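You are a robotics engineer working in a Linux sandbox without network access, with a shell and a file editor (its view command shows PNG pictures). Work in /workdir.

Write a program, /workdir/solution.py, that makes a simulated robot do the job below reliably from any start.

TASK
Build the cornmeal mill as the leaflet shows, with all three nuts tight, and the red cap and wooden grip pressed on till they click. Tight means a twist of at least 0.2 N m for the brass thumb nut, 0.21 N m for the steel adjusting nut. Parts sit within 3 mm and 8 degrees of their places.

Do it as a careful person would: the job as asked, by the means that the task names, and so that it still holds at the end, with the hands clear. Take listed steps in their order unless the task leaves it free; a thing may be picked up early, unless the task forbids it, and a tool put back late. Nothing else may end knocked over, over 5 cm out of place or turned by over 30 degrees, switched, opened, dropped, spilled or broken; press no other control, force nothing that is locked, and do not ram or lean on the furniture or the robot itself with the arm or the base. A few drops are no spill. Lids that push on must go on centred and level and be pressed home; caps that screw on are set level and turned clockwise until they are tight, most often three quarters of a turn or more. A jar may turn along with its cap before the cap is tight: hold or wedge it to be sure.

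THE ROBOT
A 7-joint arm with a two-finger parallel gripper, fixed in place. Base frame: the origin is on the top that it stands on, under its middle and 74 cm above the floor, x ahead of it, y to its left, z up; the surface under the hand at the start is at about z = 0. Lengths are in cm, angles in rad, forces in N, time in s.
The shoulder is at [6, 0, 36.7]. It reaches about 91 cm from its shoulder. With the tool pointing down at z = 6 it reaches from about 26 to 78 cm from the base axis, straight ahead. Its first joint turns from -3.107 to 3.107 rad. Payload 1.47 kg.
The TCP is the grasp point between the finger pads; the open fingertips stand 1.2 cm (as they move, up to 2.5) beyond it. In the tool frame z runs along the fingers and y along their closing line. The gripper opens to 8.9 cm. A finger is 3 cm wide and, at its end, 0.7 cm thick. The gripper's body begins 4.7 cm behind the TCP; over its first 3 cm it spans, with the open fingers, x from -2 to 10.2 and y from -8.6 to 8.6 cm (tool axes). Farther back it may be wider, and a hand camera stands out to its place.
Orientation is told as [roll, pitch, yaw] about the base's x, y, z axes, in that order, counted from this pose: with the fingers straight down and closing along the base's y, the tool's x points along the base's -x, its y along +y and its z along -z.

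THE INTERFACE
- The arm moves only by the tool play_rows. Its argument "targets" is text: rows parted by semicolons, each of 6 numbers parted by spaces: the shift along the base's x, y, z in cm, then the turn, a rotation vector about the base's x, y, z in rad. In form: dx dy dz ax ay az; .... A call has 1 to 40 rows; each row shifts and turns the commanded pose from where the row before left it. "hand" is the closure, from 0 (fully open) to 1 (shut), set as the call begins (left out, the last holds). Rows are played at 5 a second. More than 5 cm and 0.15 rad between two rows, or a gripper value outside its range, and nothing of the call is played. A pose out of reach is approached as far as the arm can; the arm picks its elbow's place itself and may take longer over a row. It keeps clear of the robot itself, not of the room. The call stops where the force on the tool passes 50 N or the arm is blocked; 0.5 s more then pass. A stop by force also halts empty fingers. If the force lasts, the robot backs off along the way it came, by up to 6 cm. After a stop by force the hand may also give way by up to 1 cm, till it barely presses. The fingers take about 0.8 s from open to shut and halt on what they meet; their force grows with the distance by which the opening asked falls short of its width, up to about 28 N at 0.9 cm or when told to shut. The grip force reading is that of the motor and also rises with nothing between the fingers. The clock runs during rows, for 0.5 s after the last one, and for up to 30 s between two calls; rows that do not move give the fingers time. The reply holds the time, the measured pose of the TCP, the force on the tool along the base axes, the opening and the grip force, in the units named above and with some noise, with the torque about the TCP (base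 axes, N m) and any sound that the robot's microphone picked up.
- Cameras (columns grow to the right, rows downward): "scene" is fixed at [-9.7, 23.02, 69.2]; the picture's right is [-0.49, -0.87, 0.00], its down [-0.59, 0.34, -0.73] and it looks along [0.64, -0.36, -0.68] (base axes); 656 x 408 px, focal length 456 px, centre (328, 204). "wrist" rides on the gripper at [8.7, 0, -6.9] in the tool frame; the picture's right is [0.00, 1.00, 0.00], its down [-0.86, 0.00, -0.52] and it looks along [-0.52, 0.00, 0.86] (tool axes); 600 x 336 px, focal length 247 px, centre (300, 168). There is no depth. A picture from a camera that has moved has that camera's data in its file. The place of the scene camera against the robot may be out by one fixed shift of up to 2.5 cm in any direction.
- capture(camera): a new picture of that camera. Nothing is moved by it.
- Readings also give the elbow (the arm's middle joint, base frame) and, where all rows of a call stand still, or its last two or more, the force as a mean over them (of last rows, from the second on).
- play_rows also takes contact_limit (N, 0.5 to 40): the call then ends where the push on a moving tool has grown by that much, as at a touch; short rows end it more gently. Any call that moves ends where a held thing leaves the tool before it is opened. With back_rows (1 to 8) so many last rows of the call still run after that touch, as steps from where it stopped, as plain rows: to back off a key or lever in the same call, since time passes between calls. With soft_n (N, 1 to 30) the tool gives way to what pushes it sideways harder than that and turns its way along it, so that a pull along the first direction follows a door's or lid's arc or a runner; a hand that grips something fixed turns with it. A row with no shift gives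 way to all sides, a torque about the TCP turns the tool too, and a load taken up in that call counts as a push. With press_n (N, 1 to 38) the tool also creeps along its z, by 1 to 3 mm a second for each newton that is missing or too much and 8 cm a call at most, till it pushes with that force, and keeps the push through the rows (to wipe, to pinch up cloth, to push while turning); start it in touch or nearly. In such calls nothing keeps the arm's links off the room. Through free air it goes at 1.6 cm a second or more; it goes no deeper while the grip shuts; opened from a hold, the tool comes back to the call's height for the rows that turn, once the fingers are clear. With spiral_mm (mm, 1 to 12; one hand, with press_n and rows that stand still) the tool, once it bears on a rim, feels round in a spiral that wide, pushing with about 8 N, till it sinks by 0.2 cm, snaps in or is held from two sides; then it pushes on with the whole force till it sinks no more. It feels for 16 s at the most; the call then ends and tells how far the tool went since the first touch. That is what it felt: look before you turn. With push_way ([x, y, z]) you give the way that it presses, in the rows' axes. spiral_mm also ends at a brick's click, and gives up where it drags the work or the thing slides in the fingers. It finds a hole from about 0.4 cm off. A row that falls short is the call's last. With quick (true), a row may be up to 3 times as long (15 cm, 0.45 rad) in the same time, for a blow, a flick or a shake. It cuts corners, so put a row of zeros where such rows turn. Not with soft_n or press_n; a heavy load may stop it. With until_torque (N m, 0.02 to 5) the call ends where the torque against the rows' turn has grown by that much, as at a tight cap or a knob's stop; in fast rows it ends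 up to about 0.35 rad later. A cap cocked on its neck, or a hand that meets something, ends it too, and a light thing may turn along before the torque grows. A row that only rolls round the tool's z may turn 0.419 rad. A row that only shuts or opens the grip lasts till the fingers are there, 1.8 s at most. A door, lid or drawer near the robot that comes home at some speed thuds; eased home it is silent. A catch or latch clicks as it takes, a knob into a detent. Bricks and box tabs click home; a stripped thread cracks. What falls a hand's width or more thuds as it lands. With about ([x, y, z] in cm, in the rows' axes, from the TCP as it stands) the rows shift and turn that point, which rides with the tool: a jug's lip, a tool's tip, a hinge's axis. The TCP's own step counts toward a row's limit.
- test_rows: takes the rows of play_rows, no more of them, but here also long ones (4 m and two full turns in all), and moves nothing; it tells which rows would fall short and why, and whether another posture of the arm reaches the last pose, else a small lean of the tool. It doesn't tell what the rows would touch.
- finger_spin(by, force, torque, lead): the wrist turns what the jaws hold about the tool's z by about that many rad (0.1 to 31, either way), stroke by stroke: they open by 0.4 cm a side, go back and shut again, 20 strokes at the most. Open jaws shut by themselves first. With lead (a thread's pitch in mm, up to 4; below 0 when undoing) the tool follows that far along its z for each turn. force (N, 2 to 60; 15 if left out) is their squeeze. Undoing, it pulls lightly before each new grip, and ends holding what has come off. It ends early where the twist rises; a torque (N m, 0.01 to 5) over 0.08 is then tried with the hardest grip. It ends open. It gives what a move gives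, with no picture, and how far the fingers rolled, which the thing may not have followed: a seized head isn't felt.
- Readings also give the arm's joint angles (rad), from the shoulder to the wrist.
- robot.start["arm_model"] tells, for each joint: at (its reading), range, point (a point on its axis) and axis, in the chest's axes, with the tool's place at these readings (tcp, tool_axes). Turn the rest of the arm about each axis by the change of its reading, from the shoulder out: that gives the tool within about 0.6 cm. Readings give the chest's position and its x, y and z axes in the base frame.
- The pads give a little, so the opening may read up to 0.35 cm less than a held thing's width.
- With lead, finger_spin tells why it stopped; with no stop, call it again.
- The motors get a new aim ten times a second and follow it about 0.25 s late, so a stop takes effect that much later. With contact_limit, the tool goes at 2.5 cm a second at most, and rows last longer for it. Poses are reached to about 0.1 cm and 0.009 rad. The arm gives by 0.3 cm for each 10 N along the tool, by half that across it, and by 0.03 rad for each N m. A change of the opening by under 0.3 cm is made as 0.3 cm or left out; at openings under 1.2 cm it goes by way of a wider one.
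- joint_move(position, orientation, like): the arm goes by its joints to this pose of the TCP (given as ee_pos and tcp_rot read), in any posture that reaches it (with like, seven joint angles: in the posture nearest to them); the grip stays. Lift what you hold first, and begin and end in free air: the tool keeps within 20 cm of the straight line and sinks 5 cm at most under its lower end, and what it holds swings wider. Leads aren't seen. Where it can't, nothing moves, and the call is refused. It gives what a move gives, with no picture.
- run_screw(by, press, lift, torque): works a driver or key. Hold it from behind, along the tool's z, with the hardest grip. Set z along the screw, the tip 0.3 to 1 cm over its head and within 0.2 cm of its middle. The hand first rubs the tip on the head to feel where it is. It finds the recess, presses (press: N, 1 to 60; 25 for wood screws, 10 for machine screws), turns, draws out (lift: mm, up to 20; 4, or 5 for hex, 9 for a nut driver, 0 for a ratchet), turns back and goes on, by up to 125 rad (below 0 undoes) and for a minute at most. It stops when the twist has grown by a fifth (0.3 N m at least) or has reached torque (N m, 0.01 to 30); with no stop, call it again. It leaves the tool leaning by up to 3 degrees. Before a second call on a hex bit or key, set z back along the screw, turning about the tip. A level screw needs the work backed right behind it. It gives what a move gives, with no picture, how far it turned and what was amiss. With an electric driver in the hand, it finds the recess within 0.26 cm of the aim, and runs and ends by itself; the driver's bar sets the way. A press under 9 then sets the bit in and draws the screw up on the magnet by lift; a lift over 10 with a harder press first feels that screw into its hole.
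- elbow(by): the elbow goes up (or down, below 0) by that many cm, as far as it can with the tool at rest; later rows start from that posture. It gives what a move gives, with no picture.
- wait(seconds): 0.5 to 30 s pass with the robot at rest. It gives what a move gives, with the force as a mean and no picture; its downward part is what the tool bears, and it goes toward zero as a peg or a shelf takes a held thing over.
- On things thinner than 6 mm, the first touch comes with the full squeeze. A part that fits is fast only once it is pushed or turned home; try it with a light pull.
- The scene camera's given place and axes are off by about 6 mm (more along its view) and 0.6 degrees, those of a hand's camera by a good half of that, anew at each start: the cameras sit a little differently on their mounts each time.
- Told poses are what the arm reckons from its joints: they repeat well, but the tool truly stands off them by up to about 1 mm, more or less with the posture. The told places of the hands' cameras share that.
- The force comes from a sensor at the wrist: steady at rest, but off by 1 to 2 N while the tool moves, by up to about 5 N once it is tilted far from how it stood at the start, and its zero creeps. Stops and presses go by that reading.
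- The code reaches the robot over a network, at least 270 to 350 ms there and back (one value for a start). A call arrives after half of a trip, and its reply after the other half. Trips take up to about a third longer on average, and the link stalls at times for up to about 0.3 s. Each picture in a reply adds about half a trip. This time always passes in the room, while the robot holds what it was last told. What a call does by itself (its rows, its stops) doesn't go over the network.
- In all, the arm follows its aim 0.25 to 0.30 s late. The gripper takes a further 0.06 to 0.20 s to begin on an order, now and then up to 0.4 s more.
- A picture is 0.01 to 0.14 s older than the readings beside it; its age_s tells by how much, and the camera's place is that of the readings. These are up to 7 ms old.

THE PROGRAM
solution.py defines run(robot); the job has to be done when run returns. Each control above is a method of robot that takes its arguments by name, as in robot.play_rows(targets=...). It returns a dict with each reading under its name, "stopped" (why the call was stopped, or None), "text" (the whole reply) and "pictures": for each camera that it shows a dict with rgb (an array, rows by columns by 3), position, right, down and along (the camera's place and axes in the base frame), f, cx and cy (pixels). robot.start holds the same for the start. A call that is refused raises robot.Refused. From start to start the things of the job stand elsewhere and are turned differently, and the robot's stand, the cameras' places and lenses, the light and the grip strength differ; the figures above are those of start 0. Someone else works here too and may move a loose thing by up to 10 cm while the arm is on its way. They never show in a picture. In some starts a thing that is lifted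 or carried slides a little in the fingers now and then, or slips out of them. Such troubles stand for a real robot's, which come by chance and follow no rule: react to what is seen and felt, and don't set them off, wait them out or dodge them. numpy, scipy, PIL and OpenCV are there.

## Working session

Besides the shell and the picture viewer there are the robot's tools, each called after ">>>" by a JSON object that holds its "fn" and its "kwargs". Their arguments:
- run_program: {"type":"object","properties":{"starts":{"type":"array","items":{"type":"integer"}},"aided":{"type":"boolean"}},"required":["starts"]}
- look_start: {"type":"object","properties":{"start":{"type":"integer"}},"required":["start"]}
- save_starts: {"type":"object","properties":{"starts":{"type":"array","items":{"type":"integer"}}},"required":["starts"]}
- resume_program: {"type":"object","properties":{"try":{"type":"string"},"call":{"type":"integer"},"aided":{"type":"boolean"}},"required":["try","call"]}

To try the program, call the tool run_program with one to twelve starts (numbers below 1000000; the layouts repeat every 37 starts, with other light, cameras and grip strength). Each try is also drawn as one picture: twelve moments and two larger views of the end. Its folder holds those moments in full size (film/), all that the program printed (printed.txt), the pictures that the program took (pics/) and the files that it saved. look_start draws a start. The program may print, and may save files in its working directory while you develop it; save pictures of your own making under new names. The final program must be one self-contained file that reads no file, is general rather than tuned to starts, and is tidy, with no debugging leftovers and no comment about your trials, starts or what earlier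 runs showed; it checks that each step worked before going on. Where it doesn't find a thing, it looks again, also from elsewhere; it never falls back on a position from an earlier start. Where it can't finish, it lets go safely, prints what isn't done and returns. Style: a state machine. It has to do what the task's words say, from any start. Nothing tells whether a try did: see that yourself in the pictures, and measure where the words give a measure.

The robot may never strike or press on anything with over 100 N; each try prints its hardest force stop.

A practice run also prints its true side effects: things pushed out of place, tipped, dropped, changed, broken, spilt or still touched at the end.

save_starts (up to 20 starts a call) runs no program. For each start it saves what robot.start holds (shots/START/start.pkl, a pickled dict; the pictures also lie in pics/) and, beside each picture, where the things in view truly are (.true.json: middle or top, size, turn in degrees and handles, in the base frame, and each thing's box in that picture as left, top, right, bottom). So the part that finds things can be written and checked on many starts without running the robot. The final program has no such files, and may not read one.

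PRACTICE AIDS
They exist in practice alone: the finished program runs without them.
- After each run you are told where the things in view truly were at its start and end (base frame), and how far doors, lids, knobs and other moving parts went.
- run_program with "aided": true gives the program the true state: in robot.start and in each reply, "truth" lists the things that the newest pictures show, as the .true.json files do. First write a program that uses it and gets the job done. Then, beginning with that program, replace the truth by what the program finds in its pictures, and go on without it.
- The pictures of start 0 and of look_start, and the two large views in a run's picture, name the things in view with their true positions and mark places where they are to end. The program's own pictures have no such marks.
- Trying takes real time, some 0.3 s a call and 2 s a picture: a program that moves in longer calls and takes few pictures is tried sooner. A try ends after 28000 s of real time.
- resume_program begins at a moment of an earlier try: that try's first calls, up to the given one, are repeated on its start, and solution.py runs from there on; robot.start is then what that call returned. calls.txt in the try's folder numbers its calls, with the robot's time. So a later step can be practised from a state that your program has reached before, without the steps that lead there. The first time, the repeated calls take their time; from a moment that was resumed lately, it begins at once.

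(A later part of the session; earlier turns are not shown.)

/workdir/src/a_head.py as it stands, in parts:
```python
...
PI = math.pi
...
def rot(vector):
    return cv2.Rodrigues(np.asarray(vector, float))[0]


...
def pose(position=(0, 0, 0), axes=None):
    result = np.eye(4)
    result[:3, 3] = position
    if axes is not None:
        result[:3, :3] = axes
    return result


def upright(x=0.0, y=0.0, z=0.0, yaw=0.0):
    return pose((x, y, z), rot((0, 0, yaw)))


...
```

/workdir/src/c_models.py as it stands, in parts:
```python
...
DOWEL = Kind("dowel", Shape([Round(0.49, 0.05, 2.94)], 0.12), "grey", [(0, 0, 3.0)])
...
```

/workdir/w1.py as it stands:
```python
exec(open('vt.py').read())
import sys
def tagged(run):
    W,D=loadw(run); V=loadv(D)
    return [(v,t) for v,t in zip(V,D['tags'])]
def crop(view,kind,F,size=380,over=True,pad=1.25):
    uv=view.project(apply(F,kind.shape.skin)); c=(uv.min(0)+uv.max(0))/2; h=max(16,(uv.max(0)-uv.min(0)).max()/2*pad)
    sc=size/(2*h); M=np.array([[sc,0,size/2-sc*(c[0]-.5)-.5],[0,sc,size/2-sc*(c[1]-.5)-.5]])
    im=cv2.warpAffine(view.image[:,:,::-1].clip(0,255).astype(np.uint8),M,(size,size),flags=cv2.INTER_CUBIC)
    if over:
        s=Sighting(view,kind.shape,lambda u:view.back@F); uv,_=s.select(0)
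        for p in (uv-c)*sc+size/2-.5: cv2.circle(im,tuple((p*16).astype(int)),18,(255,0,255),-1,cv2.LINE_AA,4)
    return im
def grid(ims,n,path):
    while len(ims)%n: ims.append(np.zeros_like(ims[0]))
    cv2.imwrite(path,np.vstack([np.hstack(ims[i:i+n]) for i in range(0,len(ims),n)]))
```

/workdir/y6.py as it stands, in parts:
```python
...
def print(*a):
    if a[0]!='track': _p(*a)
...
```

View /workdir/v.png

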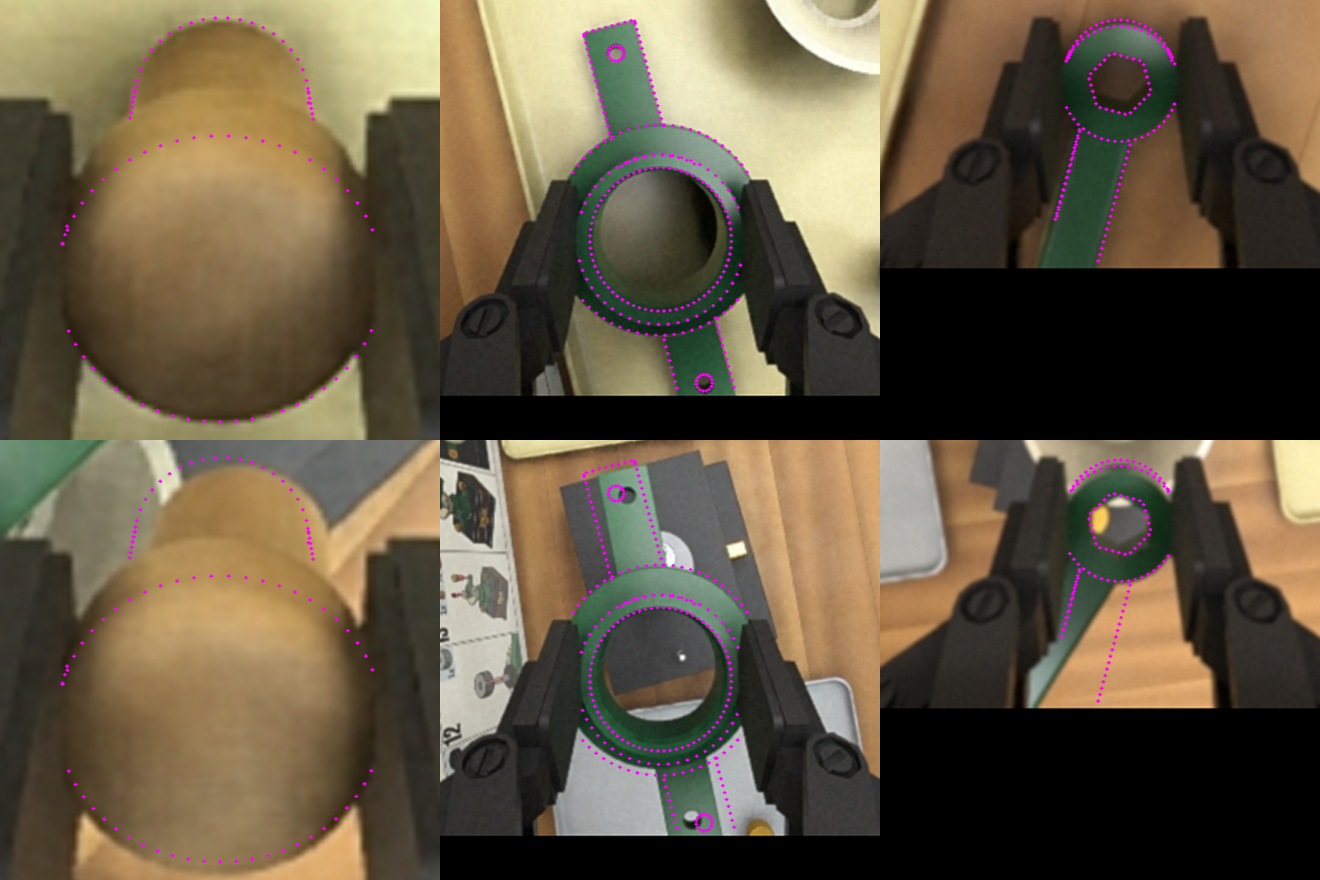

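```bash
cd /workdir && cat > e2.py <<'EOF'
exec(open('w1.py').read())
T=tagged('050_start38')
ims=[]
print(T[-1][1].keys())
F=upright(40.2,33.4,6.68,np.radians(23))@pose(axes=rot((0,PI/2,0)))@pose((0,0,-1.5))
for v,t in T[-12:]:
    print({k:x for k,x in t.items() if k not in('truth','held')})
    ims.append(crop(v,DOWEL,F,300,False,2.6))
print([x for x in T[-1][1]['truth'] if 'dowel' in x['name']])
grid(ims[-12:],4,'v.png')
EOF
python3 e2.py
```

```text
dict_keys(['n', 'state', 'done', 'frame', 'held', 'grasp', 'truth', 'things'])
{'n': 189, 'state': 'seek', 'done': 2, 'frame': array([[-0.067, -0.998,  0.   , 41.178],
       [ 0.998, -0.067,  0.   , 31.445],
       [ 0.   ,  0.   ,  1.   ,  4.771],
       [ 0.   ,  0.   ,  0.   ,  1.   ]]), 'grasp': {'frame': array([[ 0.238,  0.966, -0.101,  0.417],
       [ 0.89 , -0.259, -0.376,  1.558],
       [-0.389,  0.   , -0.921,  4.023],
       [ 0.   ,  0.   ,  0.   ,  1.   ]]), 'spot': array([0.   , 0.   , 2.007]), 'width': 1.0, 'cost': 0.0, 'way': array([0., 0., 1.]), 'loose': 1.9}, 'things': [('mill base', array([[ 0.999, -0.032,  0.   , 42.97 ],
       [ 0.032,  0.999,  0.   , 31.513],
       [ 0.   ,  0.   ,  1.   ,  0.   ],
       [ 0.   ,  0.   ,  0.   ,  1.   ]]), False), ('leaflet', array([[ 1.   , -0.002,  0.   , 45.485],
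       [ 0.002,  1.   , -0.   , 50.323],
       [-0.   ,  0.   ,  1.   ,  0.   ],
       [ 0.   ,  0.   ,  0.   ,  1.   ]]), False), ('yellow tray', array([[ 1.   ,  0.001, -0.   , 70.946],
       [-0.001,  1.   , -0.   , 33.888],
       [ 0.   ,  0.   ,  1.   ,  0.   ],
       [ 0.   ,  0.   ,  0.   ,  1.   ]]), False), ('grey tray', array([[ 1.   ,  0.003, -0.   , 19.332],
       [-0.003,  1.   ,  0.   , 33.938],
       [ 0.   , -0.   ,  1.   , -0.   ],
       [ 0.   ,  0.   ,  0.   ,  1.   ]]), False), ('bearing', array([[ 1.   , -0.   ,  0.   , 19.034],
       [ 0.   ,  1.   , -0.   , 37.515],
       [-0.   ,  0.   ,  1.   ,  0.4  ],
       [ 0.   ,  0.   ,  0.   ,  1.   ]]), False), ('wooden grip', array([[ 1.   ,  0.   , -0.   , 64.037],
       [-0.   ,  1.   , -0.   , 33.971],
       [ 0.   ,  0.   ,  1.   ,  0.4  ],
       [ 0.   ,  0.   ,  0.   ,  1.   ]]), False), ('lower burr', array([[ 1.   , -0.001, -0.   , 11.544],
       [ 0.001,  1.   ,  0.   , 37.521],
       [ 0.   , -0.   ,  1.   ,  0.4  ],
       [ 0.   ,  0.   ,  0.   ,  1.   ]]), False), ('thumb nut', array([[ 1.   , -0.   ,  0.   , 18.019],
       [ 0.   ,  1.   ,  0.   , 30.014],
       [-0.   , -0.   ,  1.   ,  0.4  ],
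       [ 0.   ,  0.   ,  0.   ,  1.   ]]), False), ('thumb nut', array([[ 1.   , -0.   , -0.   , 11.043],
       [ 0.   ,  1.   ,  0.   , 30.024],
       [ 0.   , -0.   ,  1.   ,  0.4  ],
       [ 0.   ,  0.   ,  0.   ,  1.   ]]), False), ('housing', array([[ 1.   , -0.002,  0.   , 69.539],
       [ 0.002,  1.   ,  0.   , 43.969],
       [-0.   , -0.   ,  1.   ,  0.4  ],
       [ 0.   ,  0.   ,  0.   ,  1.   ]]), False), ('hopper', array([[ 1.   ,  0.   , -0.   , 77.229],
       [-0.   ,  1.   , -0.   , 33.477],
       [ 0.   ,  0.   ,  1.   ,  0.4  ],
       [ 0.   ,  0.   ,  0.   ,  1.   ]]), False), ('spacer', array([[ 1.   , -0.   , -0.   , 20.677],
       [ 0.   ,  1.   , -0.   ,  6.161],
       [ 0.   ,  0.   ,  1.   ,  0.   ],
       [ 0.   ,  0.   ,  0.   ,  1.   ]]), False), ('adjusting nut', array([[ 1.   , -0.   , -0.   , 18.025],
       [ 0.   ,  1.   , -0.   , 23.05 ],
       [ 0.   ,  0.   ,  1.   ,  0.4  ],
       [ 0.   ,  0.   ,  0.   ,  1.   ]]), False), ('dowel rack', array([[ 1.   ,  0.   , -0.   , 13.521],
       [-0.   ,  1.   ,  0.   , 45.549],
       [ 0.   , -0.   ,  1.   ,  0.4  ],
       [ 0.   ,  0.   ,  0.   ,  1.   ]]), False), ('red cap', array([[ 1.   , -0.   ,  0.   , 63.037],
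       [ 0.   ,  1.   ,  0.   , 26.486],
       [-0.   , -0.   ,  1.   ,  0.4  ],
       [ 0.   ,  0.   ,  0.   ,  1.   ]]), False), ('upper burr', array([[ 1.   ,  0.014, -0.   , 26.234],
       [-0.014,  1.   ,  0.   , 43.039],
       [ 0.   , -0.   ,  1.   ,  0.4  ],
       [ 0.   ,  0.   ,  0.   ,  1.   ]]), False), ('crank', array([[ 1.   ,  0.006, -0.   , 70.528],
       [-0.006,  1.   , -0.   , 22.766],
       [ 0.   ,  0.   ,  1.   ,  0.4  ],
       [ 0.   ,  0.   ,  0.   ,  1.   ]]), False), ('scoop box', array([[ 0.999, -0.046,  0.   , 43.043],
       [ 0.046,  0.999,  0.   , 29.214],
       [ 0.   ,  0.   ,  1.   ,  1.13 ],
       [ 0.   ,  0.   ,  0.   ,  1.   ]]), True), ('dowel', array([[-0.067, -0.998,  0.   , 41.178],
       [ 0.998, -0.067,  0.   , 31.445],
       [ 0.   ,  0.   ,  1.   ,  4.771],
       [ 0.   ,  0.   ,  0.   ,  1.   ]]), True)]}
{'n': 195, 'state': 'approach', 'done': 2, 'frame': array([[ 1.   , -0.   , -0.   , 41.152],
       [ 0.   ,  1.   ,  0.   , 31.564],
       [ 0.   , -0.   ,  1.   ,  6.18 ],
       [ 0.   ,  0.   ,  0.   ,  1.   ]]), 'grasp': {'frame': array([[-0.798,  0.5  ,  0.337, -1.397],
       [ 0.461,  0.866, -0.195,  0.806],
       [-0.389,  0.   , -0.921,  4.023],
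       [ 0.   ,  0.   ,  0.   ,  1.   ]]), 'spot': array([0.   , 0.   , 2.007]), 'width': 1.0, 'cost': 0.0, 'way': array([0., 0., 1.]), 'loose': 1.9}, 'things': [('mill base', array([[ 0.999, -0.032,  0.   , 42.97 ],
       [ 0.032,  0.999,  0.   , 31.513],
       [ 0.   ,  0.   ,  1.   ,  0.   ],
       [ 0.   ,  0.   ,  0.   ,  1.   ]]), False), ('leaflet', array([[ 1.   , -0.002,  0.   , 45.485],
       [ 0.002,  1.   , -0.   , 50.323],
       [-0.   ,  0.   ,  1.   ,  0.   ],
       [ 0.   ,  0.   ,  0.   ,  1.   ]]), False), ('yellow tray', array([[ 1.   ,  0.001, -0.   , 70.946],
       [-0.001,  1.   , -0.   , 33.888],
       [ 0.   ,  0.   ,  1.   ,  0.   ],
       [ 0.   ,  0.   ,  0.   ,  1.   ]]), False), ('grey tray', array([[ 1.   ,  0.003, -0.   , 19.332],
       [-0.003,  1.   ,  0.   , 33.938],
       [ 0.   , -0.   ,  1.   , -0.   ],
       [ 0.   ,  0.   ,  0.   ,  1.   ]]), False), ('bearing', array([[ 1.   , -0.   ,  0.   , 19.034],
       [ 0.   ,  1.   , -0.   , 37.515],
       [-0.   ,  0.   ,  1.   ,  0.4  ],
       [ 0.   ,  0.   ,  0.   ,  1.   ]]), False), ('wooden grip', array([[ 1.   ,  0.   , -0.   , 64.037],
       [-0.   ,  1.   , -0.   , 33.971],
       [ 0.   ,  0.   ,  1.   ,  0.4  ],
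       [ 0.   ,  0.   ,  0.   ,  1.   ]]), False), ('lower burr', array([[ 1.   , -0.001, -0.   , 11.544],
       [ 0.001,  1.   ,  0.   , 37.521],
       [ 0.   , -0.   ,  1.   ,  0.4  ],
       [ 0.   ,  0.   ,  0.   ,  1.   ]]), False), ('thumb nut', array([[ 1.   , -0.   ,  0.   , 18.019],
       [ 0.   ,  1.   ,  0.   , 30.014],
       [-0.   , -0.   ,  1.   ,  0.4  ],
       [ 0.   ,  0.   ,  0.   ,  1.   ]]), False), ('thumb nut', array([[ 1.   , -0.   , -0.   , 11.043],
       [ 0.   ,  1.   ,  0.   , 30.024],
       [ 0.   , -0.   ,  1.   ,  0.4  ],
       [ 0.   ,  0.   ,  0.   ,  1.   ]]), False), ('housing', array([[ 1.   , -0.002,  0.   , 69.539],
       [ 0.002,  1.   ,  0.   , 43.969],
       [-0.   , -0.   ,  1.   ,  0.4  ],
       [ 0.   ,  0.   ,  0.   ,  1.   ]]), False), ('hopper', array([[ 1.   ,  0.   , -0.   , 77.229],
       [-0.   ,  1.   , -0.   , 33.477],
       [ 0.   ,  0.   ,  1.   ,  0.4  ],
       [ 0.   ,  0.   ,  0.   ,  1.   ]]), False), ('spacer', array([[ 1.   , -0.   , -0.   , 20.677],
       [ 0.   ,  1.   , -0.   ,  6.161],
       [ 0.   ,  0.   ,  1.   ,  0.   ],
       [ 0.   ,  0.   ,  0.   ,  1.   ]]), False), ('adjusting nut', array([[ 1.   , -0.   , -0.   , 18.025],
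       [ 0.   ,  1.   , -0.   , 23.05 ],
       [ 0.   ,  0.   ,  1.   ,  0.4  ],
       [ 0.   ,  0.   ,  0.   ,  1.   ]]), False), ('dowel rack', array([[ 1.   ,  0.   , -0.   , 13.521],
       [-0.   ,  1.   ,  0.   , 45.549],
       [ 0.   , -0.   ,  1.   ,  0.4  ],
       [ 0.   ,  0.   ,  0.   ,  1.   ]]), False), ('red cap', array([[ 1.   , -0.   ,  0.   , 63.037],
       [ 0.   ,  1.   ,  0.   , 26.486],
       [-0.   , -0.   ,  1.   ,  0.4  ],
       [ 0.   ,  0.   ,  0.   ,  1.   ]]), False), ('upper burr', array([[ 1.   ,  0.014, -0.   , 26.234],
       [-0.014,  1.   ,  0.   , 43.039],
       [ 0.   , -0.   ,  1.   ,  0.4  ],
       [ 0.   ,  0.   ,  0.   ,  1.   ]]), False), ('crank', array([[ 1.   ,  0.006, -0.   , 70.528],
       [-0.006,  1.   , -0.   , 22.766],
       [ 0.   ,  0.   ,  1.   ,  0.4  ],
       [ 0.   ,  0.   ,  0.   ,  1.   ]]), False), ('scoop box', array([[ 0.999, -0.046,  0.   , 43.043],
       [ 0.046,  0.999,  0.   , 29.214],
       [ 0.   ,  0.   ,  1.   ,  1.13 ],
       [ 0.   ,  0.   ,  0.   ,  1.   ]]), True), ('dowel', array([[-0.067, -0.998,  0.   , 41.178],
       [ 0.998, -0.067,  0.   , 31.445],
       [ 0.   ,  0.   ,  1.   ,  4.771],
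       [ 0.   ,  0.   ,  0.   ,  1.   ]]), True), ('dowel', array([[ 1.   , -0.   , -0.   , 41.152],
       [ 0.   ,  1.   ,  0.   , 31.564],
       [ 0.   , -0.   ,  1.   ,  6.18 ],
       [ 0.   ,  0.   ,  0.   ,  1.   ]]), False)]}
{'n': 202, 'state': 'approach', 'done': 2, 'frame': array([[-0.   , -0.932, -0.364, 40.611],
       [ 0.   , -0.364,  0.932, 31.958],
       [-1.   ,  0.   ,  0.   ,  6.67 ],
       [ 0.   ,  0.   ,  0.   ,  1.   ]]), 'grasp': {'frame': array([[-0.841,  0.   ,  0.54 , -2.225],
       [ 0.   ,  1.   , -0.   ,  0.   ],
       [-0.54 ,  0.   , -0.841,  3.481],
       [ 0.   ,  0.   ,  0.   ,  1.   ]]), 'spot': array([0. , 0. , 2.2]), 'width': 1.0, 'cost': 0.2, 'way': array([-0.54 ,  0.   ,  0.841]), 'loose': 2.4}, 'things': [('mill base', array([[ 0.999, -0.032,  0.   , 42.97 ],
       [ 0.032,  0.999,  0.   , 31.513],
       [ 0.   ,  0.   ,  1.   ,  0.   ],
       [ 0.   ,  0.   ,  0.   ,  1.   ]]), False), ('leaflet', array([[ 1.   , -0.002,  0.   , 45.485],
       [ 0.002,  1.   , -0.   , 50.323],
       [-0.   ,  0.   ,  1.   ,  0.   ],
       [ 0.   ,  0.   ,  0.   ,  1.   ]]), False), ('yellow tray', array([[ 1.   ,  0.001, -0.   , 70.946],
       [-0.001,  1.   , -0.   , 33.888],
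       [ 0.   ,  0.   ,  1.   ,  0.   ],
       [ 0.   ,  0.   ,  0.   ,  1.   ]]), False), ('grey tray', array([[ 1.   ,  0.003, -0.   , 19.332],
       [-0.003,  1.   ,  0.   , 33.938],
       [ 0.   , -0.   ,  1.   , -0.   ],
       [ 0.   ,  0.   ,  0.   ,  1.   ]]), False), ('bearing', array([[ 1.   , -0.   ,  0.   , 19.034],
       [ 0.   ,  1.   , -0.   , 37.515],
       [-0.   ,  0.   ,  1.   ,  0.4  ],
       [ 0.   ,  0.   ,  0.   ,  1.   ]]), False), ('wooden grip', array([[ 1.   ,  0.   , -0.   , 64.037],
       [-0.   ,  1.   , -0.   , 33.971],
       [ 0.   ,  0.   ,  1.   ,  0.4  ],
       [ 0.   ,  0.   ,  0.   ,  1.   ]]), False), ('lower burr', array([[ 1.   , -0.001, -0.   , 11.544],
       [ 0.001,  1.   ,  0.   , 37.521],
       [ 0.   , -0.   ,  1.   ,  0.4  ],
       [ 0.   ,  0.   ,  0.   ,  1.   ]]), False), ('thumb nut', array([[ 1.   , -0.   ,  0.   , 18.019],
       [ 0.   ,  1.   ,  0.   , 30.014],
       [-0.   , -0.   ,  1.   ,  0.4  ],
       [ 0.   ,  0.   ,  0.   ,  1.   ]]), False), ('thumb nut', array([[ 1.   , -0.   , -0.   , 11.043],
       [ 0.   ,  1.   ,  0.   , 30.024],
       [ 0.   , -0.   ,  1.   ,  0.4  ],
       [ 0.   ,  0.   ,  0.   ,  1.   ]]), False), ('housing', array([[ 1.   , -0.002,  0.   , 69.539],
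       [ 0.002,  1.   ,  0.   , 43.969],
       [-0.   , -0.   ,  1.   ,  0.4  ],
       [ 0.   ,  0.   ,  0.   ,  1.   ]]), False), ('hopper', array([[ 1.   ,  0.   , -0.   , 77.229],
       [-0.   ,  1.   , -0.   , 33.477],
       [ 0.   ,  0.   ,  1.   ,  0.4  ],
       [ 0.   ,  0.   ,  0.   ,  1.   ]]), False), ('spacer', array([[ 1.   , -0.   , -0.   , 20.677],
       [ 0.   ,  1.   , -0.   ,  6.161],
       [ 0.   ,  0.   ,  1.   ,  0.   ],
       [ 0.   ,  0.   ,  0.   ,  1.   ]]), False), ('adjusting nut', array([[ 1.   , -0.   , -0.   , 18.025],
       [ 0.   ,  1.   , -0.   , 23.05 ],
       [ 0.   ,  0.   ,  1.   ,  0.4  ],
       [ 0.   ,  0.   ,  0.   ,  1.   ]]), False), ('dowel rack', array([[ 1.   ,  0.   , -0.   , 13.521],
       [-0.   ,  1.   ,  0.   , 45.549],
       [ 0.   , -0.   ,  1.   ,  0.4  ],
       [ 0.   ,  0.   ,  0.   ,  1.   ]]), False), ('red cap', array([[ 1.   , -0.   ,  0.   , 63.037],
       [ 0.   ,  1.   ,  0.   , 26.486],
       [-0.   , -0.   ,  1.   ,  0.4  ],
       [ 0.   ,  0.   ,  0.   ,  1.   ]]), False), ('upper burr', array([[ 1.   ,  0.014, -0.   , 26.234],
       [-0.014,  1.   ,  0.   , 43.039],
       [ 0.   , -0.   ,  1.   ,  0.4  ],
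       [ 0.   ,  0.   ,  0.   ,  1.   ]]), False), ('crank', array([[ 1.   ,  0.006, -0.   , 70.528],
       [-0.006,  1.   , -0.   , 22.766],
       [ 0.   ,  0.   ,  1.   ,  0.4  ],
       [ 0.   ,  0.   ,  0.   ,  1.   ]]), False), ('scoop box', array([[ 0.999, -0.046,  0.   , 43.043],
       [ 0.046,  0.999,  0.   , 29.214],
       [ 0.   ,  0.   ,  1.   ,  1.13 ],
       [ 0.   ,  0.   ,  0.   ,  1.   ]]), True), ('dowel', array([[-0.067, -0.998,  0.   , 41.178],
       [ 0.998, -0.067,  0.   , 31.445],
       [ 0.   ,  0.   ,  1.   ,  4.771],
       [ 0.   ,  0.   ,  0.   ,  1.   ]]), True), ('dowel', array([[-0.   , -0.932, -0.364, 40.611],
       [ 0.   , -0.364,  0.932, 31.958],
       [-1.   ,  0.   ,  0.   ,  6.67 ],
       [ 0.   ,  0.   ,  0.   ,  1.   ]]), False)]}
{'n': 208, 'state': 'seek', 'done': 2, 'frame': array([[ 0.   , -0.86 , -0.51 , 45.439],
       [-0.   , -0.51 ,  0.86 , 27.404],
       [-1.   , -0.   , -0.   ,  6.67 ],
       [ 0.   ,  0.   ,  0.   ,  1.   ]]), 'grasp': {'frame': array([[-0.841,  0.   ,  0.54 , -2.225],
       [ 0.   ,  1.   , -0.   ,  0.   ],
       [-0.54 ,  0.   , -0.841,  3.481],
       [ 0.   ,  0.   ,  0.   ,  1.   ]]), 'spot': array([0. , 0. , 2.2]), 'width': 1.0, 'cost': 0.2, 'way': array([-0.54 ,  0.   ,  0.841]), 'loose': 2.4}, 'things': [('mill base', array([[ 0.999, -0.032,  0.   , 42.97 ],
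       [ 0.032,  0.999,  0.   , 31.513],
       [ 0.   ,  0.   ,  1.   ,  0.   ],
       [ 0.   ,  0.   ,  0.   ,  1.   ]]), False), ('leaflet', array([[ 1.   , -0.002,  0.   , 45.485],
       [ 0.002,  1.   , -0.   , 50.323],
       [-0.   ,  0.   ,  1.   ,  0.   ],
       [ 0.   ,  0.   ,  0.   ,  1.   ]]), False), ('yellow tray', array([[ 1.   ,  0.001, -0.   , 70.946],
       [-0.001,  1.   , -0.   , 33.888],
       [ 0.   ,  0.   ,  1.   ,  0.   ],
       [ 0.   ,  0.   ,  0.   ,  1.   ]]), False), ('grey tray', array([[ 1.   ,  0.003, -0.   , 19.332],
       [-0.003,  1.   ,  0.   , 33.938],
       [ 0.   , -0.   ,  1.   , -0.   ],
       [ 0.   ,  0.   ,  0.   ,  1.   ]]), False), ('bearing', array([[ 1.   , -0.   ,  0.   , 19.034],
       [ 0.   ,  1.   , -0.   , 37.515],
       [-0.   ,  0.   ,  1.   ,  0.4  ],
       [ 0.   ,  0.   ,  0.   ,  1.   ]]), False), ('wooden grip', array([[ 1.   ,  0.   , -0.   , 64.037],
       [-0.   ,  1.   , -0.   , 33.971],
       [ 0.   ,  0.   ,  1.   ,  0.4  ],
       [ 0.   ,  0.   ,  0.   ,  1.   ]]), False), ('lower burr', array([[ 1.   , -0.001, -0.   , 11.544],
       [ 0.001,  1.   ,  0.   , 37.521],
       [ 0.   , -0.   ,  1.   ,  0.4  ],
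       [ 0.   ,  0.   ,  0.   ,  1.   ]]), False), ('thumb nut', array([[ 1.   , -0.   ,  0.   , 18.019],
       [ 0.   ,  1.   ,  0.   , 30.014],
       [-0.   , -0.   ,  1.   ,  0.4  ],
       [ 0.   ,  0.   ,  0.   ,  1.   ]]), False), ('thumb nut', array([[ 1.   , -0.   , -0.   , 11.043],
       [ 0.   ,  1.   ,  0.   , 30.024],
       [ 0.   , -0.   ,  1.   ,  0.4  ],
       [ 0.   ,  0.   ,  0.   ,  1.   ]]), False), ('housing', array([[ 1.   , -0.002,  0.   , 69.539],
       [ 0.002,  1.   ,  0.   , 43.969],
< truncated lines 235-558 >
... ,  0.4  ],
       [ 0.   ,  0.   ,  0.   ,  1.   ]]), False), ('thumb nut', array([[ 1.   , -0.   , -0.   , 11.043],
       [ 0.   ,  1.   ,  0.   , 30.024],
       [ 0.   , -0.   ,  1.   ,  0.4  ],
       [ 0.   ,  0.   ,  0.   ,  1.   ]]), False), ('housing', array([[ 1.   , -0.002,  0.   , 69.539],
       [ 0.002,  1.   ,  0.   , 43.969],
       [-0.   , -0.   ,  1.   ,  0.4  ],
       [ 0.   ,  0.   ,  0.   ,  1.   ]]), False), ('hopper', array([[ 1.   ,  0.   , -0.   , 77.229],
       [-0.   ,  1.   , -0.   , 33.477],
       [ 0.   ,  0.   ,  1.   ,  0.4  ],
       [ 0.   ,  0.   ,  0.   ,  1.   ]]), False), ('spacer', array([[ 1.   , -0.   , -0.   , 20.677],
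       [ 0.   ,  1.   , -0.   ,  6.161],
       [ 0.   ,  0.   ,  1.   ,  0.   ],
       [ 0.   ,  0.   ,  0.   ,  1.   ]]), False), ('adjusting nut', array([[ 1.   , -0.   , -0.   , 18.025],
       [ 0.   ,  1.   , -0.   , 23.05 ],
       [ 0.   ,  0.   ,  1.   ,  0.4  ],
       [ 0.   ,  0.   ,  0.   ,  1.   ]]), False), ('dowel rack', array([[ 1.   ,  0.   , -0.   , 13.521],
       [-0.   ,  1.   ,  0.   , 45.549],
       [ 0.   , -0.   ,  1.   ,  0.4  ],
       [ 0.   ,  0.   ,  0.   ,  1.   ]]), False), ('red cap', array([[ 1.   , -0.   ,  0.   , 63.037],
       [ 0.   ,  1.   ,  0.   , 26.486],
       [-0.   , -0.   ,  1.   ,  0.4  ],
       [ 0.   ,  0.   ,  0.   ,  1.   ]]), False), ('upper burr', array([[ 1.   ,  0.014, -0.   , 26.234],
       [-0.014,  1.   ,  0.   , 43.039],
       [ 0.   , -0.   ,  1.   ,  0.4  ],
       [ 0.   ,  0.   ,  0.   ,  1.   ]]), False), ('crank', array([[ 1.   ,  0.006, -0.   , 70.528],
       [-0.006,  1.   , -0.   , 22.766],
       [ 0.   ,  0.   ,  1.   ,  0.4  ],
       [ 0.   ,  0.   ,  0.   ,  1.   ]]), False), ('scoop box', array([[ 0.999, -0.046,  0.   , 43.043],
       [ 0.046,  0.999,  0.   , 29.214],
       [ 0.   ,  0.   ,  1.   ,  1.13 ],
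       [ 0.   ,  0.   ,  0.   ,  1.   ]]), True), ('dowel', array([[-0.067, -0.998,  0.   , 41.178],
       [ 0.998, -0.067,  0.   , 31.445],
       [ 0.   ,  0.   ,  1.   ,  4.771],
       [ 0.   ,  0.   ,  0.   ,  1.   ]]), True)]}
{'n': 237, 'state': 'seek', 'done': 2, 'frame': array([[-0.   , -0.904,  0.428, 41.05 ],
       [-0.   ,  0.428,  0.904, 27.386],
       [-1.   , -0.   , -0.   ,  6.67 ],
       [ 0.   ,  0.   ,  0.   ,  1.   ]]), 'grasp': {'frame': array([[ 0.651,  0.707, -0.275,  1.14 ],
       [ 0.651, -0.707, -0.275,  1.14 ],
       [-0.389,  0.   , -0.921,  4.023],
       [ 0.   ,  0.   ,  0.   ,  1.   ]]), 'spot': array([0.   , 0.   , 2.007]), 'width': 1.0, 'cost': 0.0, 'way': array([0., 0., 1.]), 'loose': 1.9}, 'things': [('mill base', array([[ 0.999, -0.032,  0.   , 42.97 ],
       [ 0.032,  0.999,  0.   , 31.513],
       [ 0.   ,  0.   ,  1.   ,  0.   ],
       [ 0.   ,  0.   ,  0.   ,  1.   ]]), False), ('leaflet', array([[ 1.   , -0.002,  0.   , 45.485],
       [ 0.002,  1.   , -0.   , 50.323],
       [-0.   ,  0.   ,  1.   ,  0.   ],
       [ 0.   ,  0.   ,  0.   ,  1.   ]]), False), ('yellow tray', array([[ 1.   ,  0.001, -0.   , 70.946],
       [-0.001,  1.   , -0.   , 33.888],
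       [ 0.   ,  0.   ,  1.   ,  0.   ],
       [ 0.   ,  0.   ,  0.   ,  1.   ]]), False), ('grey tray', array([[ 1.   ,  0.003, -0.   , 19.332],
       [-0.003,  1.   ,  0.   , 33.938],
       [ 0.   , -0.   ,  1.   , -0.   ],
       [ 0.   ,  0.   ,  0.   ,  1.   ]]), False), ('bearing', array([[ 1.   , -0.   ,  0.   , 19.034],
       [ 0.   ,  1.   , -0.   , 37.515],
       [-0.   ,  0.   ,  1.   ,  0.4  ],
       [ 0.   ,  0.   ,  0.   ,  1.   ]]), False), ('wooden grip', array([[ 1.   ,  0.   , -0.   , 64.037],
       [-0.   ,  1.   , -0.   , 33.971],
       [ 0.   ,  0.   ,  1.   ,  0.4  ],
       [ 0.   ,  0.   ,  0.   ,  1.   ]]), False), ('lower burr', array([[ 1.   , -0.001, -0.   , 11.544],
       [ 0.001,  1.   ,  0.   , 37.521],
       [ 0.   , -0.   ,  1.   ,  0.4  ],
       [ 0.   ,  0.   ,  0.   ,  1.   ]]), False), ('thumb nut', array([[ 1.   , -0.   ,  0.   , 18.019],
       [ 0.   ,  1.   ,  0.   , 30.014],
       [-0.   , -0.   ,  1.   ,  0.4  ],
       [ 0.   ,  0.   ,  0.   ,  1.   ]]), False), ('thumb nut', array([[ 1.   , -0.   , -0.   , 11.043],
       [ 0.   ,  1.   ,  0.   , 30.024],
       [ 0.   , -0.   ,  1.   ,  0.4  ],
       [ 0.   ,  0.   ,  0.   ,  1.   ]]), False), ('housing', array([[ 1.   , -0.002,  0.   , 69.539],
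       [ 0.002,  1.   ,  0.   , 43.969],
       [-0.   , -0.   ,  1.   ,  0.4  ],
       [ 0.   ,  0.   ,  0.   ,  1.   ]]), False), ('hopper', array([[ 1.   ,  0.   , -0.   , 77.229],
       [-0.   ,  1.   , -0.   , 33.477],
       [ 0.   ,  0.   ,  1.   ,  0.4  ],
       [ 0.   ,  0.   ,  0.   ,  1.   ]]), False), ('spacer', array([[ 1.   , -0.   , -0.   , 20.677],
       [ 0.   ,  1.   , -0.   ,  6.161],
       [ 0.   ,  0.   ,  1.   ,  0.   ],
       [ 0.   ,  0.   ,  0.   ,  1.   ]]), False), ('adjusting nut', array([[ 1.   , -0.   , -0.   , 18.025],
       [ 0.   ,  1.   , -0.   , 23.05 ],
       [ 0.   ,  0.   ,  1.   ,  0.4  ],
       [ 0.   ,  0.   ,  0.   ,  1.   ]]), False), ('dowel rack', array([[ 1.   ,  0.   , -0.   , 13.521],
       [-0.   ,  1.   ,  0.   , 45.549],
       [ 0.   , -0.   ,  1.   ,  0.4  ],
       [ 0.   ,  0.   ,  0.   ,  1.   ]]), False), ('red cap', array([[ 1.   , -0.   ,  0.   , 63.037],
       [ 0.   ,  1.   ,  0.   , 26.486],
       [-0.   , -0.   ,  1.   ,  0.4  ],
       [ 0.   ,  0.   ,  0.   ,  1.   ]]), False), ('upper burr', array([[ 1.   ,  0.014, -0.   , 26.234],
       [-0.014,  1.   ,  0.   , 43.039],
       [ 0.   , -0.   ,  1.   ,  0.4  ],
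       [ 0.   ,  0.   ,  0.   ,  1.   ]]), False), ('crank', array([[ 1.   ,  0.006, -0.   , 70.528],
       [-0.006,  1.   , -0.   , 22.766],
       [ 0.   ,  0.   ,  1.   ,  0.4  ],
       [ 0.   ,  0.   ,  0.   ,  1.   ]]), False), ('scoop box', array([[ 0.999, -0.046,  0.   , 43.043],
       [ 0.046,  0.999,  0.   , 29.214],
       [ 0.   ,  0.   ,  1.   ,  1.13 ],
       [ 0.   ,  0.   ,  0.   ,  1.   ]]), True), ('dowel', array([[-0.067, -0.998,  0.   , 41.178],
       [ 0.998, -0.067,  0.   , 31.445],
       [ 0.   ,  0.   ,  1.   ,  4.771],
       [ 0.   ,  0.   ,  0.   ,  1.   ]]), True)]}
{'n': 244, 'state': 'approach', 'done': 2, 'frame': array([[ 0.   , -0.909, -0.416, 40.836],
       [-0.   , -0.416,  0.909, 32.058],
       [-1.   , -0.   , -0.   ,  6.67 ],
       [ 0.   ,  0.   ,  0.   ,  1.   ]]), 'grasp': {'frame': array([[-0.841, -0.   ,  0.54 , -2.225],
       [-0.   ,  1.   ,  0.   , -0.   ],
       [-0.54 ,  0.   , -0.841,  3.481],
       [ 0.   ,  0.   ,  0.   ,  1.   ]]), 'spot': array([0. , 0. , 2.2]), 'width': 1.0, 'cost': 0.2, 'way': array([-0.54 , -0.   ,  0.841]), 'loose': 2.4}, 'things': [('mill base', array([[ 0.999, -0.032,  0.   , 42.97 ],
       [ 0.032,  0.999,  0.   , 31.513],
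       [ 0.   ,  0.   ,  1.   ,  0.   ],
       [ 0.   ,  0.   ,  0.   ,  1.   ]]), False), ('leaflet', array([[ 1.   , -0.002,  0.   , 45.485],
       [ 0.002,  1.   , -0.   , 50.323],
       [-0.   ,  0.   ,  1.   ,  0.   ],
       [ 0.   ,  0.   ,  0.   ,  1.   ]]), False), ('yellow tray', array([[ 1.   ,  0.001, -0.   , 70.946],
       [-0.001,  1.   , -0.   , 33.888],
       [ 0.   ,  0.   ,  1.   ,  0.   ],
       [ 0.   ,  0.   ,  0.   ,  1.   ]]), False), ('grey tray', array([[ 1.   ,  0.003, -0.   , 19.332],
       [-0.003,  1.   ,  0.   , 33.938],
       [ 0.   , -0.   ,  1.   , -0.   ],
       [ 0.   ,  0.   ,  0.   ,  1.   ]]), False), ('bearing', array([[ 1.   , -0.   ,  0.   , 19.034],
       [ 0.   ,  1.   , -0.   , 37.515],
       [-0.   ,  0.   ,  1.   ,  0.4  ],
       [ 0.   ,  0.   ,  0.   ,  1.   ]]), False), ('wooden grip', array([[ 1.   ,  0.   , -0.   , 64.037],
       [-0.   ,  1.   , -0.   , 33.971],
       [ 0.   ,  0.   ,  1.   ,  0.4  ],
       [ 0.   ,  0.   ,  0.   ,  1.   ]]), False), ('lower burr', array([[ 1.   , -0.001, -0.   , 11.544],
       [ 0.001,  1.   ,  0.   , 37.521],
       [ 0.   , -0.   ,  1.   ,  0.4  ],
       [ 0.   ,  0.   ,  0.   ,  1.   ]]), False), ('thumb nut', array([[ 1.   , -0.   ,  0.   , 18.019],
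       [ 0.   ,  1.   ,  0.   , 30.014],
       [-0.   , -0.   ,  1.   ,  0.4  ],
       [ 0.   ,  0.   ,  0.   ,  1.   ]]), False), ('thumb nut', array([[ 1.   , -0.   , -0.   , 11.043],
       [ 0.   ,  1.   ,  0.   , 30.024],
       [ 0.   , -0.   ,  1.   ,  0.4  ],
       [ 0.   ,  0.   ,  0.   ,  1.   ]]), False), ('housing', array([[ 1.   , -0.002,  0.   , 69.539],
       [ 0.002,  1.   ,  0.   , 43.969],
       [-0.   , -0.   ,  1.   ,  0.4  ],
       [ 0.   ,  0.   ,  0.   ,  1.   ]]), False), ('hopper', array([[ 1.   ,  0.   , -0.   , 77.229],
       [-0.   ,  1.   , -0.   , 33.477],
       [ 0.   ,  0.   ,  1.   ,  0.4  ],
       [ 0.   ,  0.   ,  0.   ,  1.   ]]), False), ('spacer', array([[ 1.   , -0.   , -0.   , 20.677],
       [ 0.   ,  1.   , -0.   ,  6.161],
       [ 0.   ,  0.   ,  1.   ,  0.   ],
       [ 0.   ,  0.   ,  0.   ,  1.   ]]), False), ('adjusting nut', array([[ 1.   , -0.   , -0.   , 18.025],
       [ 0.   ,  1.   , -0.   , 23.05 ],
       [ 0.   ,  0.   ,  1.   ,  0.4  ],
       [ 0.   ,  0.   ,  0.   ,  1.   ]]), False), ('dowel rack', array([[ 1.   ,  0.   , -0.   , 13.521],
       [-0.   ,  1.   ,  0.   , 45.549],
       [ 0.   , -0.   ,  1.   ,  0.4  ],
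       [ 0.   ,  0.   ,  0.   ,  1.   ]]), False), ('red cap', array([[ 1.   , -0.   ,  0.   , 63.037],
       [ 0.   ,  1.   ,  0.   , 26.486],
       [-0.   , -0.   ,  1.   ,  0.4  ],
       [ 0.   ,  0.   ,  0.   ,  1.   ]]), False), ('upper burr', array([[ 1.   ,  0.014, -0.   , 26.234],
       [-0.014,  1.   ,  0.   , 43.039],
       [ 0.   , -0.   ,  1.   ,  0.4  ],
       [ 0.   ,  0.   ,  0.   ,  1.   ]]), False), ('crank', array([[ 1.   ,  0.006, -0.   , 70.528],
       [-0.006,  1.   , -0.   , 22.766],
       [ 0.   ,  0.   ,  1.   ,  0.4  ],
       [ 0.   ,  0.   ,  0.   ,  1.   ]]), False), ('scoop box', array([[ 0.999, -0.046,  0.   , 43.043],
       [ 0.046,  0.999,  0.   , 29.214],
       [ 0.   ,  0.   ,  1.   ,  1.13 ],
       [ 0.   ,  0.   ,  0.   ,  1.   ]]), True), ('dowel', array([[-0.067, -0.998,  0.   , 41.178],
       [ 0.998, -0.067,  0.   , 31.445],
       [ 0.   ,  0.   ,  1.   ,  4.771],
       [ 0.   ,  0.   ,  0.   ,  1.   ]]), True), ('dowel', array([[ 0.   , -0.909, -0.416, 40.836],
       [-0.   , -0.416,  0.909, 32.058],
       [-1.   , -0.   , -0.   ,  6.67 ],
       [ 0.   ,  0.   ,  0.   ,  1.   ]]), False)]}
{'n': 251, 'state': 'approach', 'done': 2, 'frame': array([[ 1.   , -0.   , -0.   , 40.743],
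       [ 0.   ,  1.   , -0.   , 32.412],
       [ 0.   ,  0.   ,  1.   ,  6.18 ],
       [ 0.   ,  0.   ,  0.   ,  1.   ]]), 'grasp': {'frame': array([[-0.461,  0.866,  0.195, -0.806],
       [ 0.798,  0.5  , -0.337,  1.397],
       [-0.389,  0.   , -0.921,  4.023],
       [ 0.   ,  0.   ,  0.   ,  1.   ]]), 'spot': array([0.   , 0.   , 2.007]), 'width': 1.0, 'cost': 0.0, 'way': array([0., 0., 1.]), 'loose': 1.9}, 'things': [('mill base', array([[ 0.999, -0.032,  0.   , 42.97 ],
       [ 0.032,  0.999,  0.   , 31.513],
       [ 0.   ,  0.   ,  1.   ,  0.   ],
       [ 0.   ,  0.   ,  0.   ,  1.   ]]), False), ('leaflet', array([[ 1.   , -0.002,  0.   , 45.485],
       [ 0.002,  1.   , -0.   , 50.323],
       [-0.   ,  0.   ,  1.   ,  0.   ],
       [ 0.   ,  0.   ,  0.   ,  1.   ]]), False), ('yellow tray', array([[ 1.   ,  0.001, -0.   , 70.946],
       [-0.001,  1.   , -0.   , 33.888],
       [ 0.   ,  0.   ,  1.   ,  0.   ],
       [ 0.   ,  0.   ,  0.   ,  1.   ]]), False), ('grey tray', array([[ 1.   ,  0.003, -0.   , 19.332],
       [-0.003,  1.   ,  0.   , 33.938],
       [ 0.   , -0.   ,  1.   , -0.   ],
       [ 0.   ,  0.   ,  0.   ,  1.   ]]), False), ('bearing', array([[ 1.   , -0.   ,  0.   , 19.034],
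       [ 0.   ,  1.   , -0.   , 37.515],
       [-0.   ,  0.   ,  1.   ,  0.4  ],
       [ 0.   ,  0.   ,  0.   ,  1.   ]]), False), ('wooden grip', array([[ 1.   ,  0.   , -0.   , 64.037],
       [-0.   ,  1.   , -0.   , 33.971],
       [ 0.   ,  0.   ,  1.   ,  0.4  ],
       [ 0.   ,  0.   ,  0.   ,  1.   ]]), False), ('lower burr', array([[ 1.   , -0.001, -0.   , 11.544],
       [ 0.001,  1.   ,  0.   , 37.521],
       [ 0.   , -0.   ,  1.   ,  0.4  ],
       [ 0.   ,  0.   ,  0.   ,  1.   ]]), False), ('thumb nut', array([[ 1.   , -0.   ,  0.   , 18.019],
       [ 0.   ,  1.   ,  0.   , 30.014],
       [-0.   , -0.   ,  1.   ,  0.4  ],
       [ 0.   ,  0.   ,  0.   ,  1.   ]]), False), ('thumb nut', array([[ 1.   , -0.   , -0.   , 11.043],
       [ 0.   ,  1.   ,  0.   , 30.024],
       [ 0.   , -0.   ,  1.   ,  0.4  ],
       [ 0.   ,  0.   ,  0.   ,  1.   ]]), False), ('housing', array([[ 1.   , -0.002,  0.   , 69.539],
       [ 0.002,  1.   ,  0.   , 43.969],
       [-0.   , -0.   ,  1.   ,  0.4  ],
       [ 0.   ,  0.   ,  0.   ,  1.   ]]), False), ('hopper', array([[ 1.   ,  0.   , -0.   , 77.229],
       [-0.   ,  1.   , -0.   , 33.477],
       [ 0.   ,  0.   ,  1.   ,  0.4  ],
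       [ 0.   ,  0.   ,  0.   ,  1.   ]]), False), ('spacer', array([[ 1.   , -0.   , -0.   , 20.677],
       [ 0.   ,  1.   , -0.   ,  6.161],
       [ 0.   ,  0.   ,  1.   ,  0.   ],
       [ 0.   ,  0.   ,  0.   ,  1.   ]]), False), ('adjusting nut', array([[ 1.   , -0.   , -0.   , 18.025],
       [ 0.   ,  1.   , -0.   , 23.05 ],
       [ 0.   ,  0.   ,  1.   ,  0.4  ],
       [ 0.   ,  0.   ,  0.   ,  1.   ]]), False), ('dowel rack', array([[ 1.   ,  0.   , -0.   , 13.521],
       [-0.   ,  1.   ,  0.   , 45.549],
       [ 0.   , -0.   ,  1.   ,  0.4  ],
       [ 0.   ,  0.   ,  0.   ,  1.   ]]), False), ('red cap', array([[ 1.   , -0.   ,  0.   , 63.037],
       [ 0.   ,  1.   ,  0.   , 26.486],
       [-0.   , -0.   ,  1.   ,  0.4  ],
       [ 0.   ,  0.   ,  0.   ,  1.   ]]), False), ('upper burr', array([[ 1.   ,  0.014, -0.   , 26.234],
       [-0.014,  1.   ,  0.   , 43.039],
       [ 0.   , -0.   ,  1.   ,  0.4  ],
       [ 0.   ,  0.   ,  0.   ,  1.   ]]), False), ('crank', array([[ 1.   ,  0.006, -0.   , 70.528],
       [-0.006,  1.   , -0.   , 22.766],
       [ 0.   ,  0.   ,  1.   ,  0.4  ],
       [ 0.   ,  0.   ,  0.   ,  1.   ]]), False), ('scoop box', array([[ 0.999, -0.046,  0.   , 43.043],
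       [ 0.046,  0.999,  0.   , 29.214],
       [ 0.   ,  0.   ,  1.   ,  1.13 ],
       [ 0.   ,  0.   ,  0.   ,  1.   ]]), True), ('dowel', array([[-0.067, -0.998,  0.   , 41.178],
       [ 0.998, -0.067,  0.   , 31.445],
       [ 0.   ,  0.   ,  1.   ,  4.771],
       [ 0.   ,  0.   ,  0.   ,  1.   ]]), True), ('dowel', array([[ 1.   , -0.   , -0.   , 40.743],
       [ 0.   ,  1.   , -0.   , 32.412],
       [ 0.   ,  0.   ,  1.   ,  6.18 ],
       [ 0.   ,  0.   ,  0.   ,  1.   ]]), False)]}
[{'name': 'steel dowel', 'centre': [40.2, 33.4, 6.7], 'size': [1.0, 1.0, 3.0], 'yaw': 23.0, 'tilt': 90, 'foot_top_z': [6.0, 7.4]}, {'name': 'steel dowel', 'centre': [41.1, 31.5, 6.3], 'size': [1.0, 1.0, 3.0], 'yaw': 99.0, 'tilt': 6, 'foot_top_z': [4.8, 7.9]}]
```

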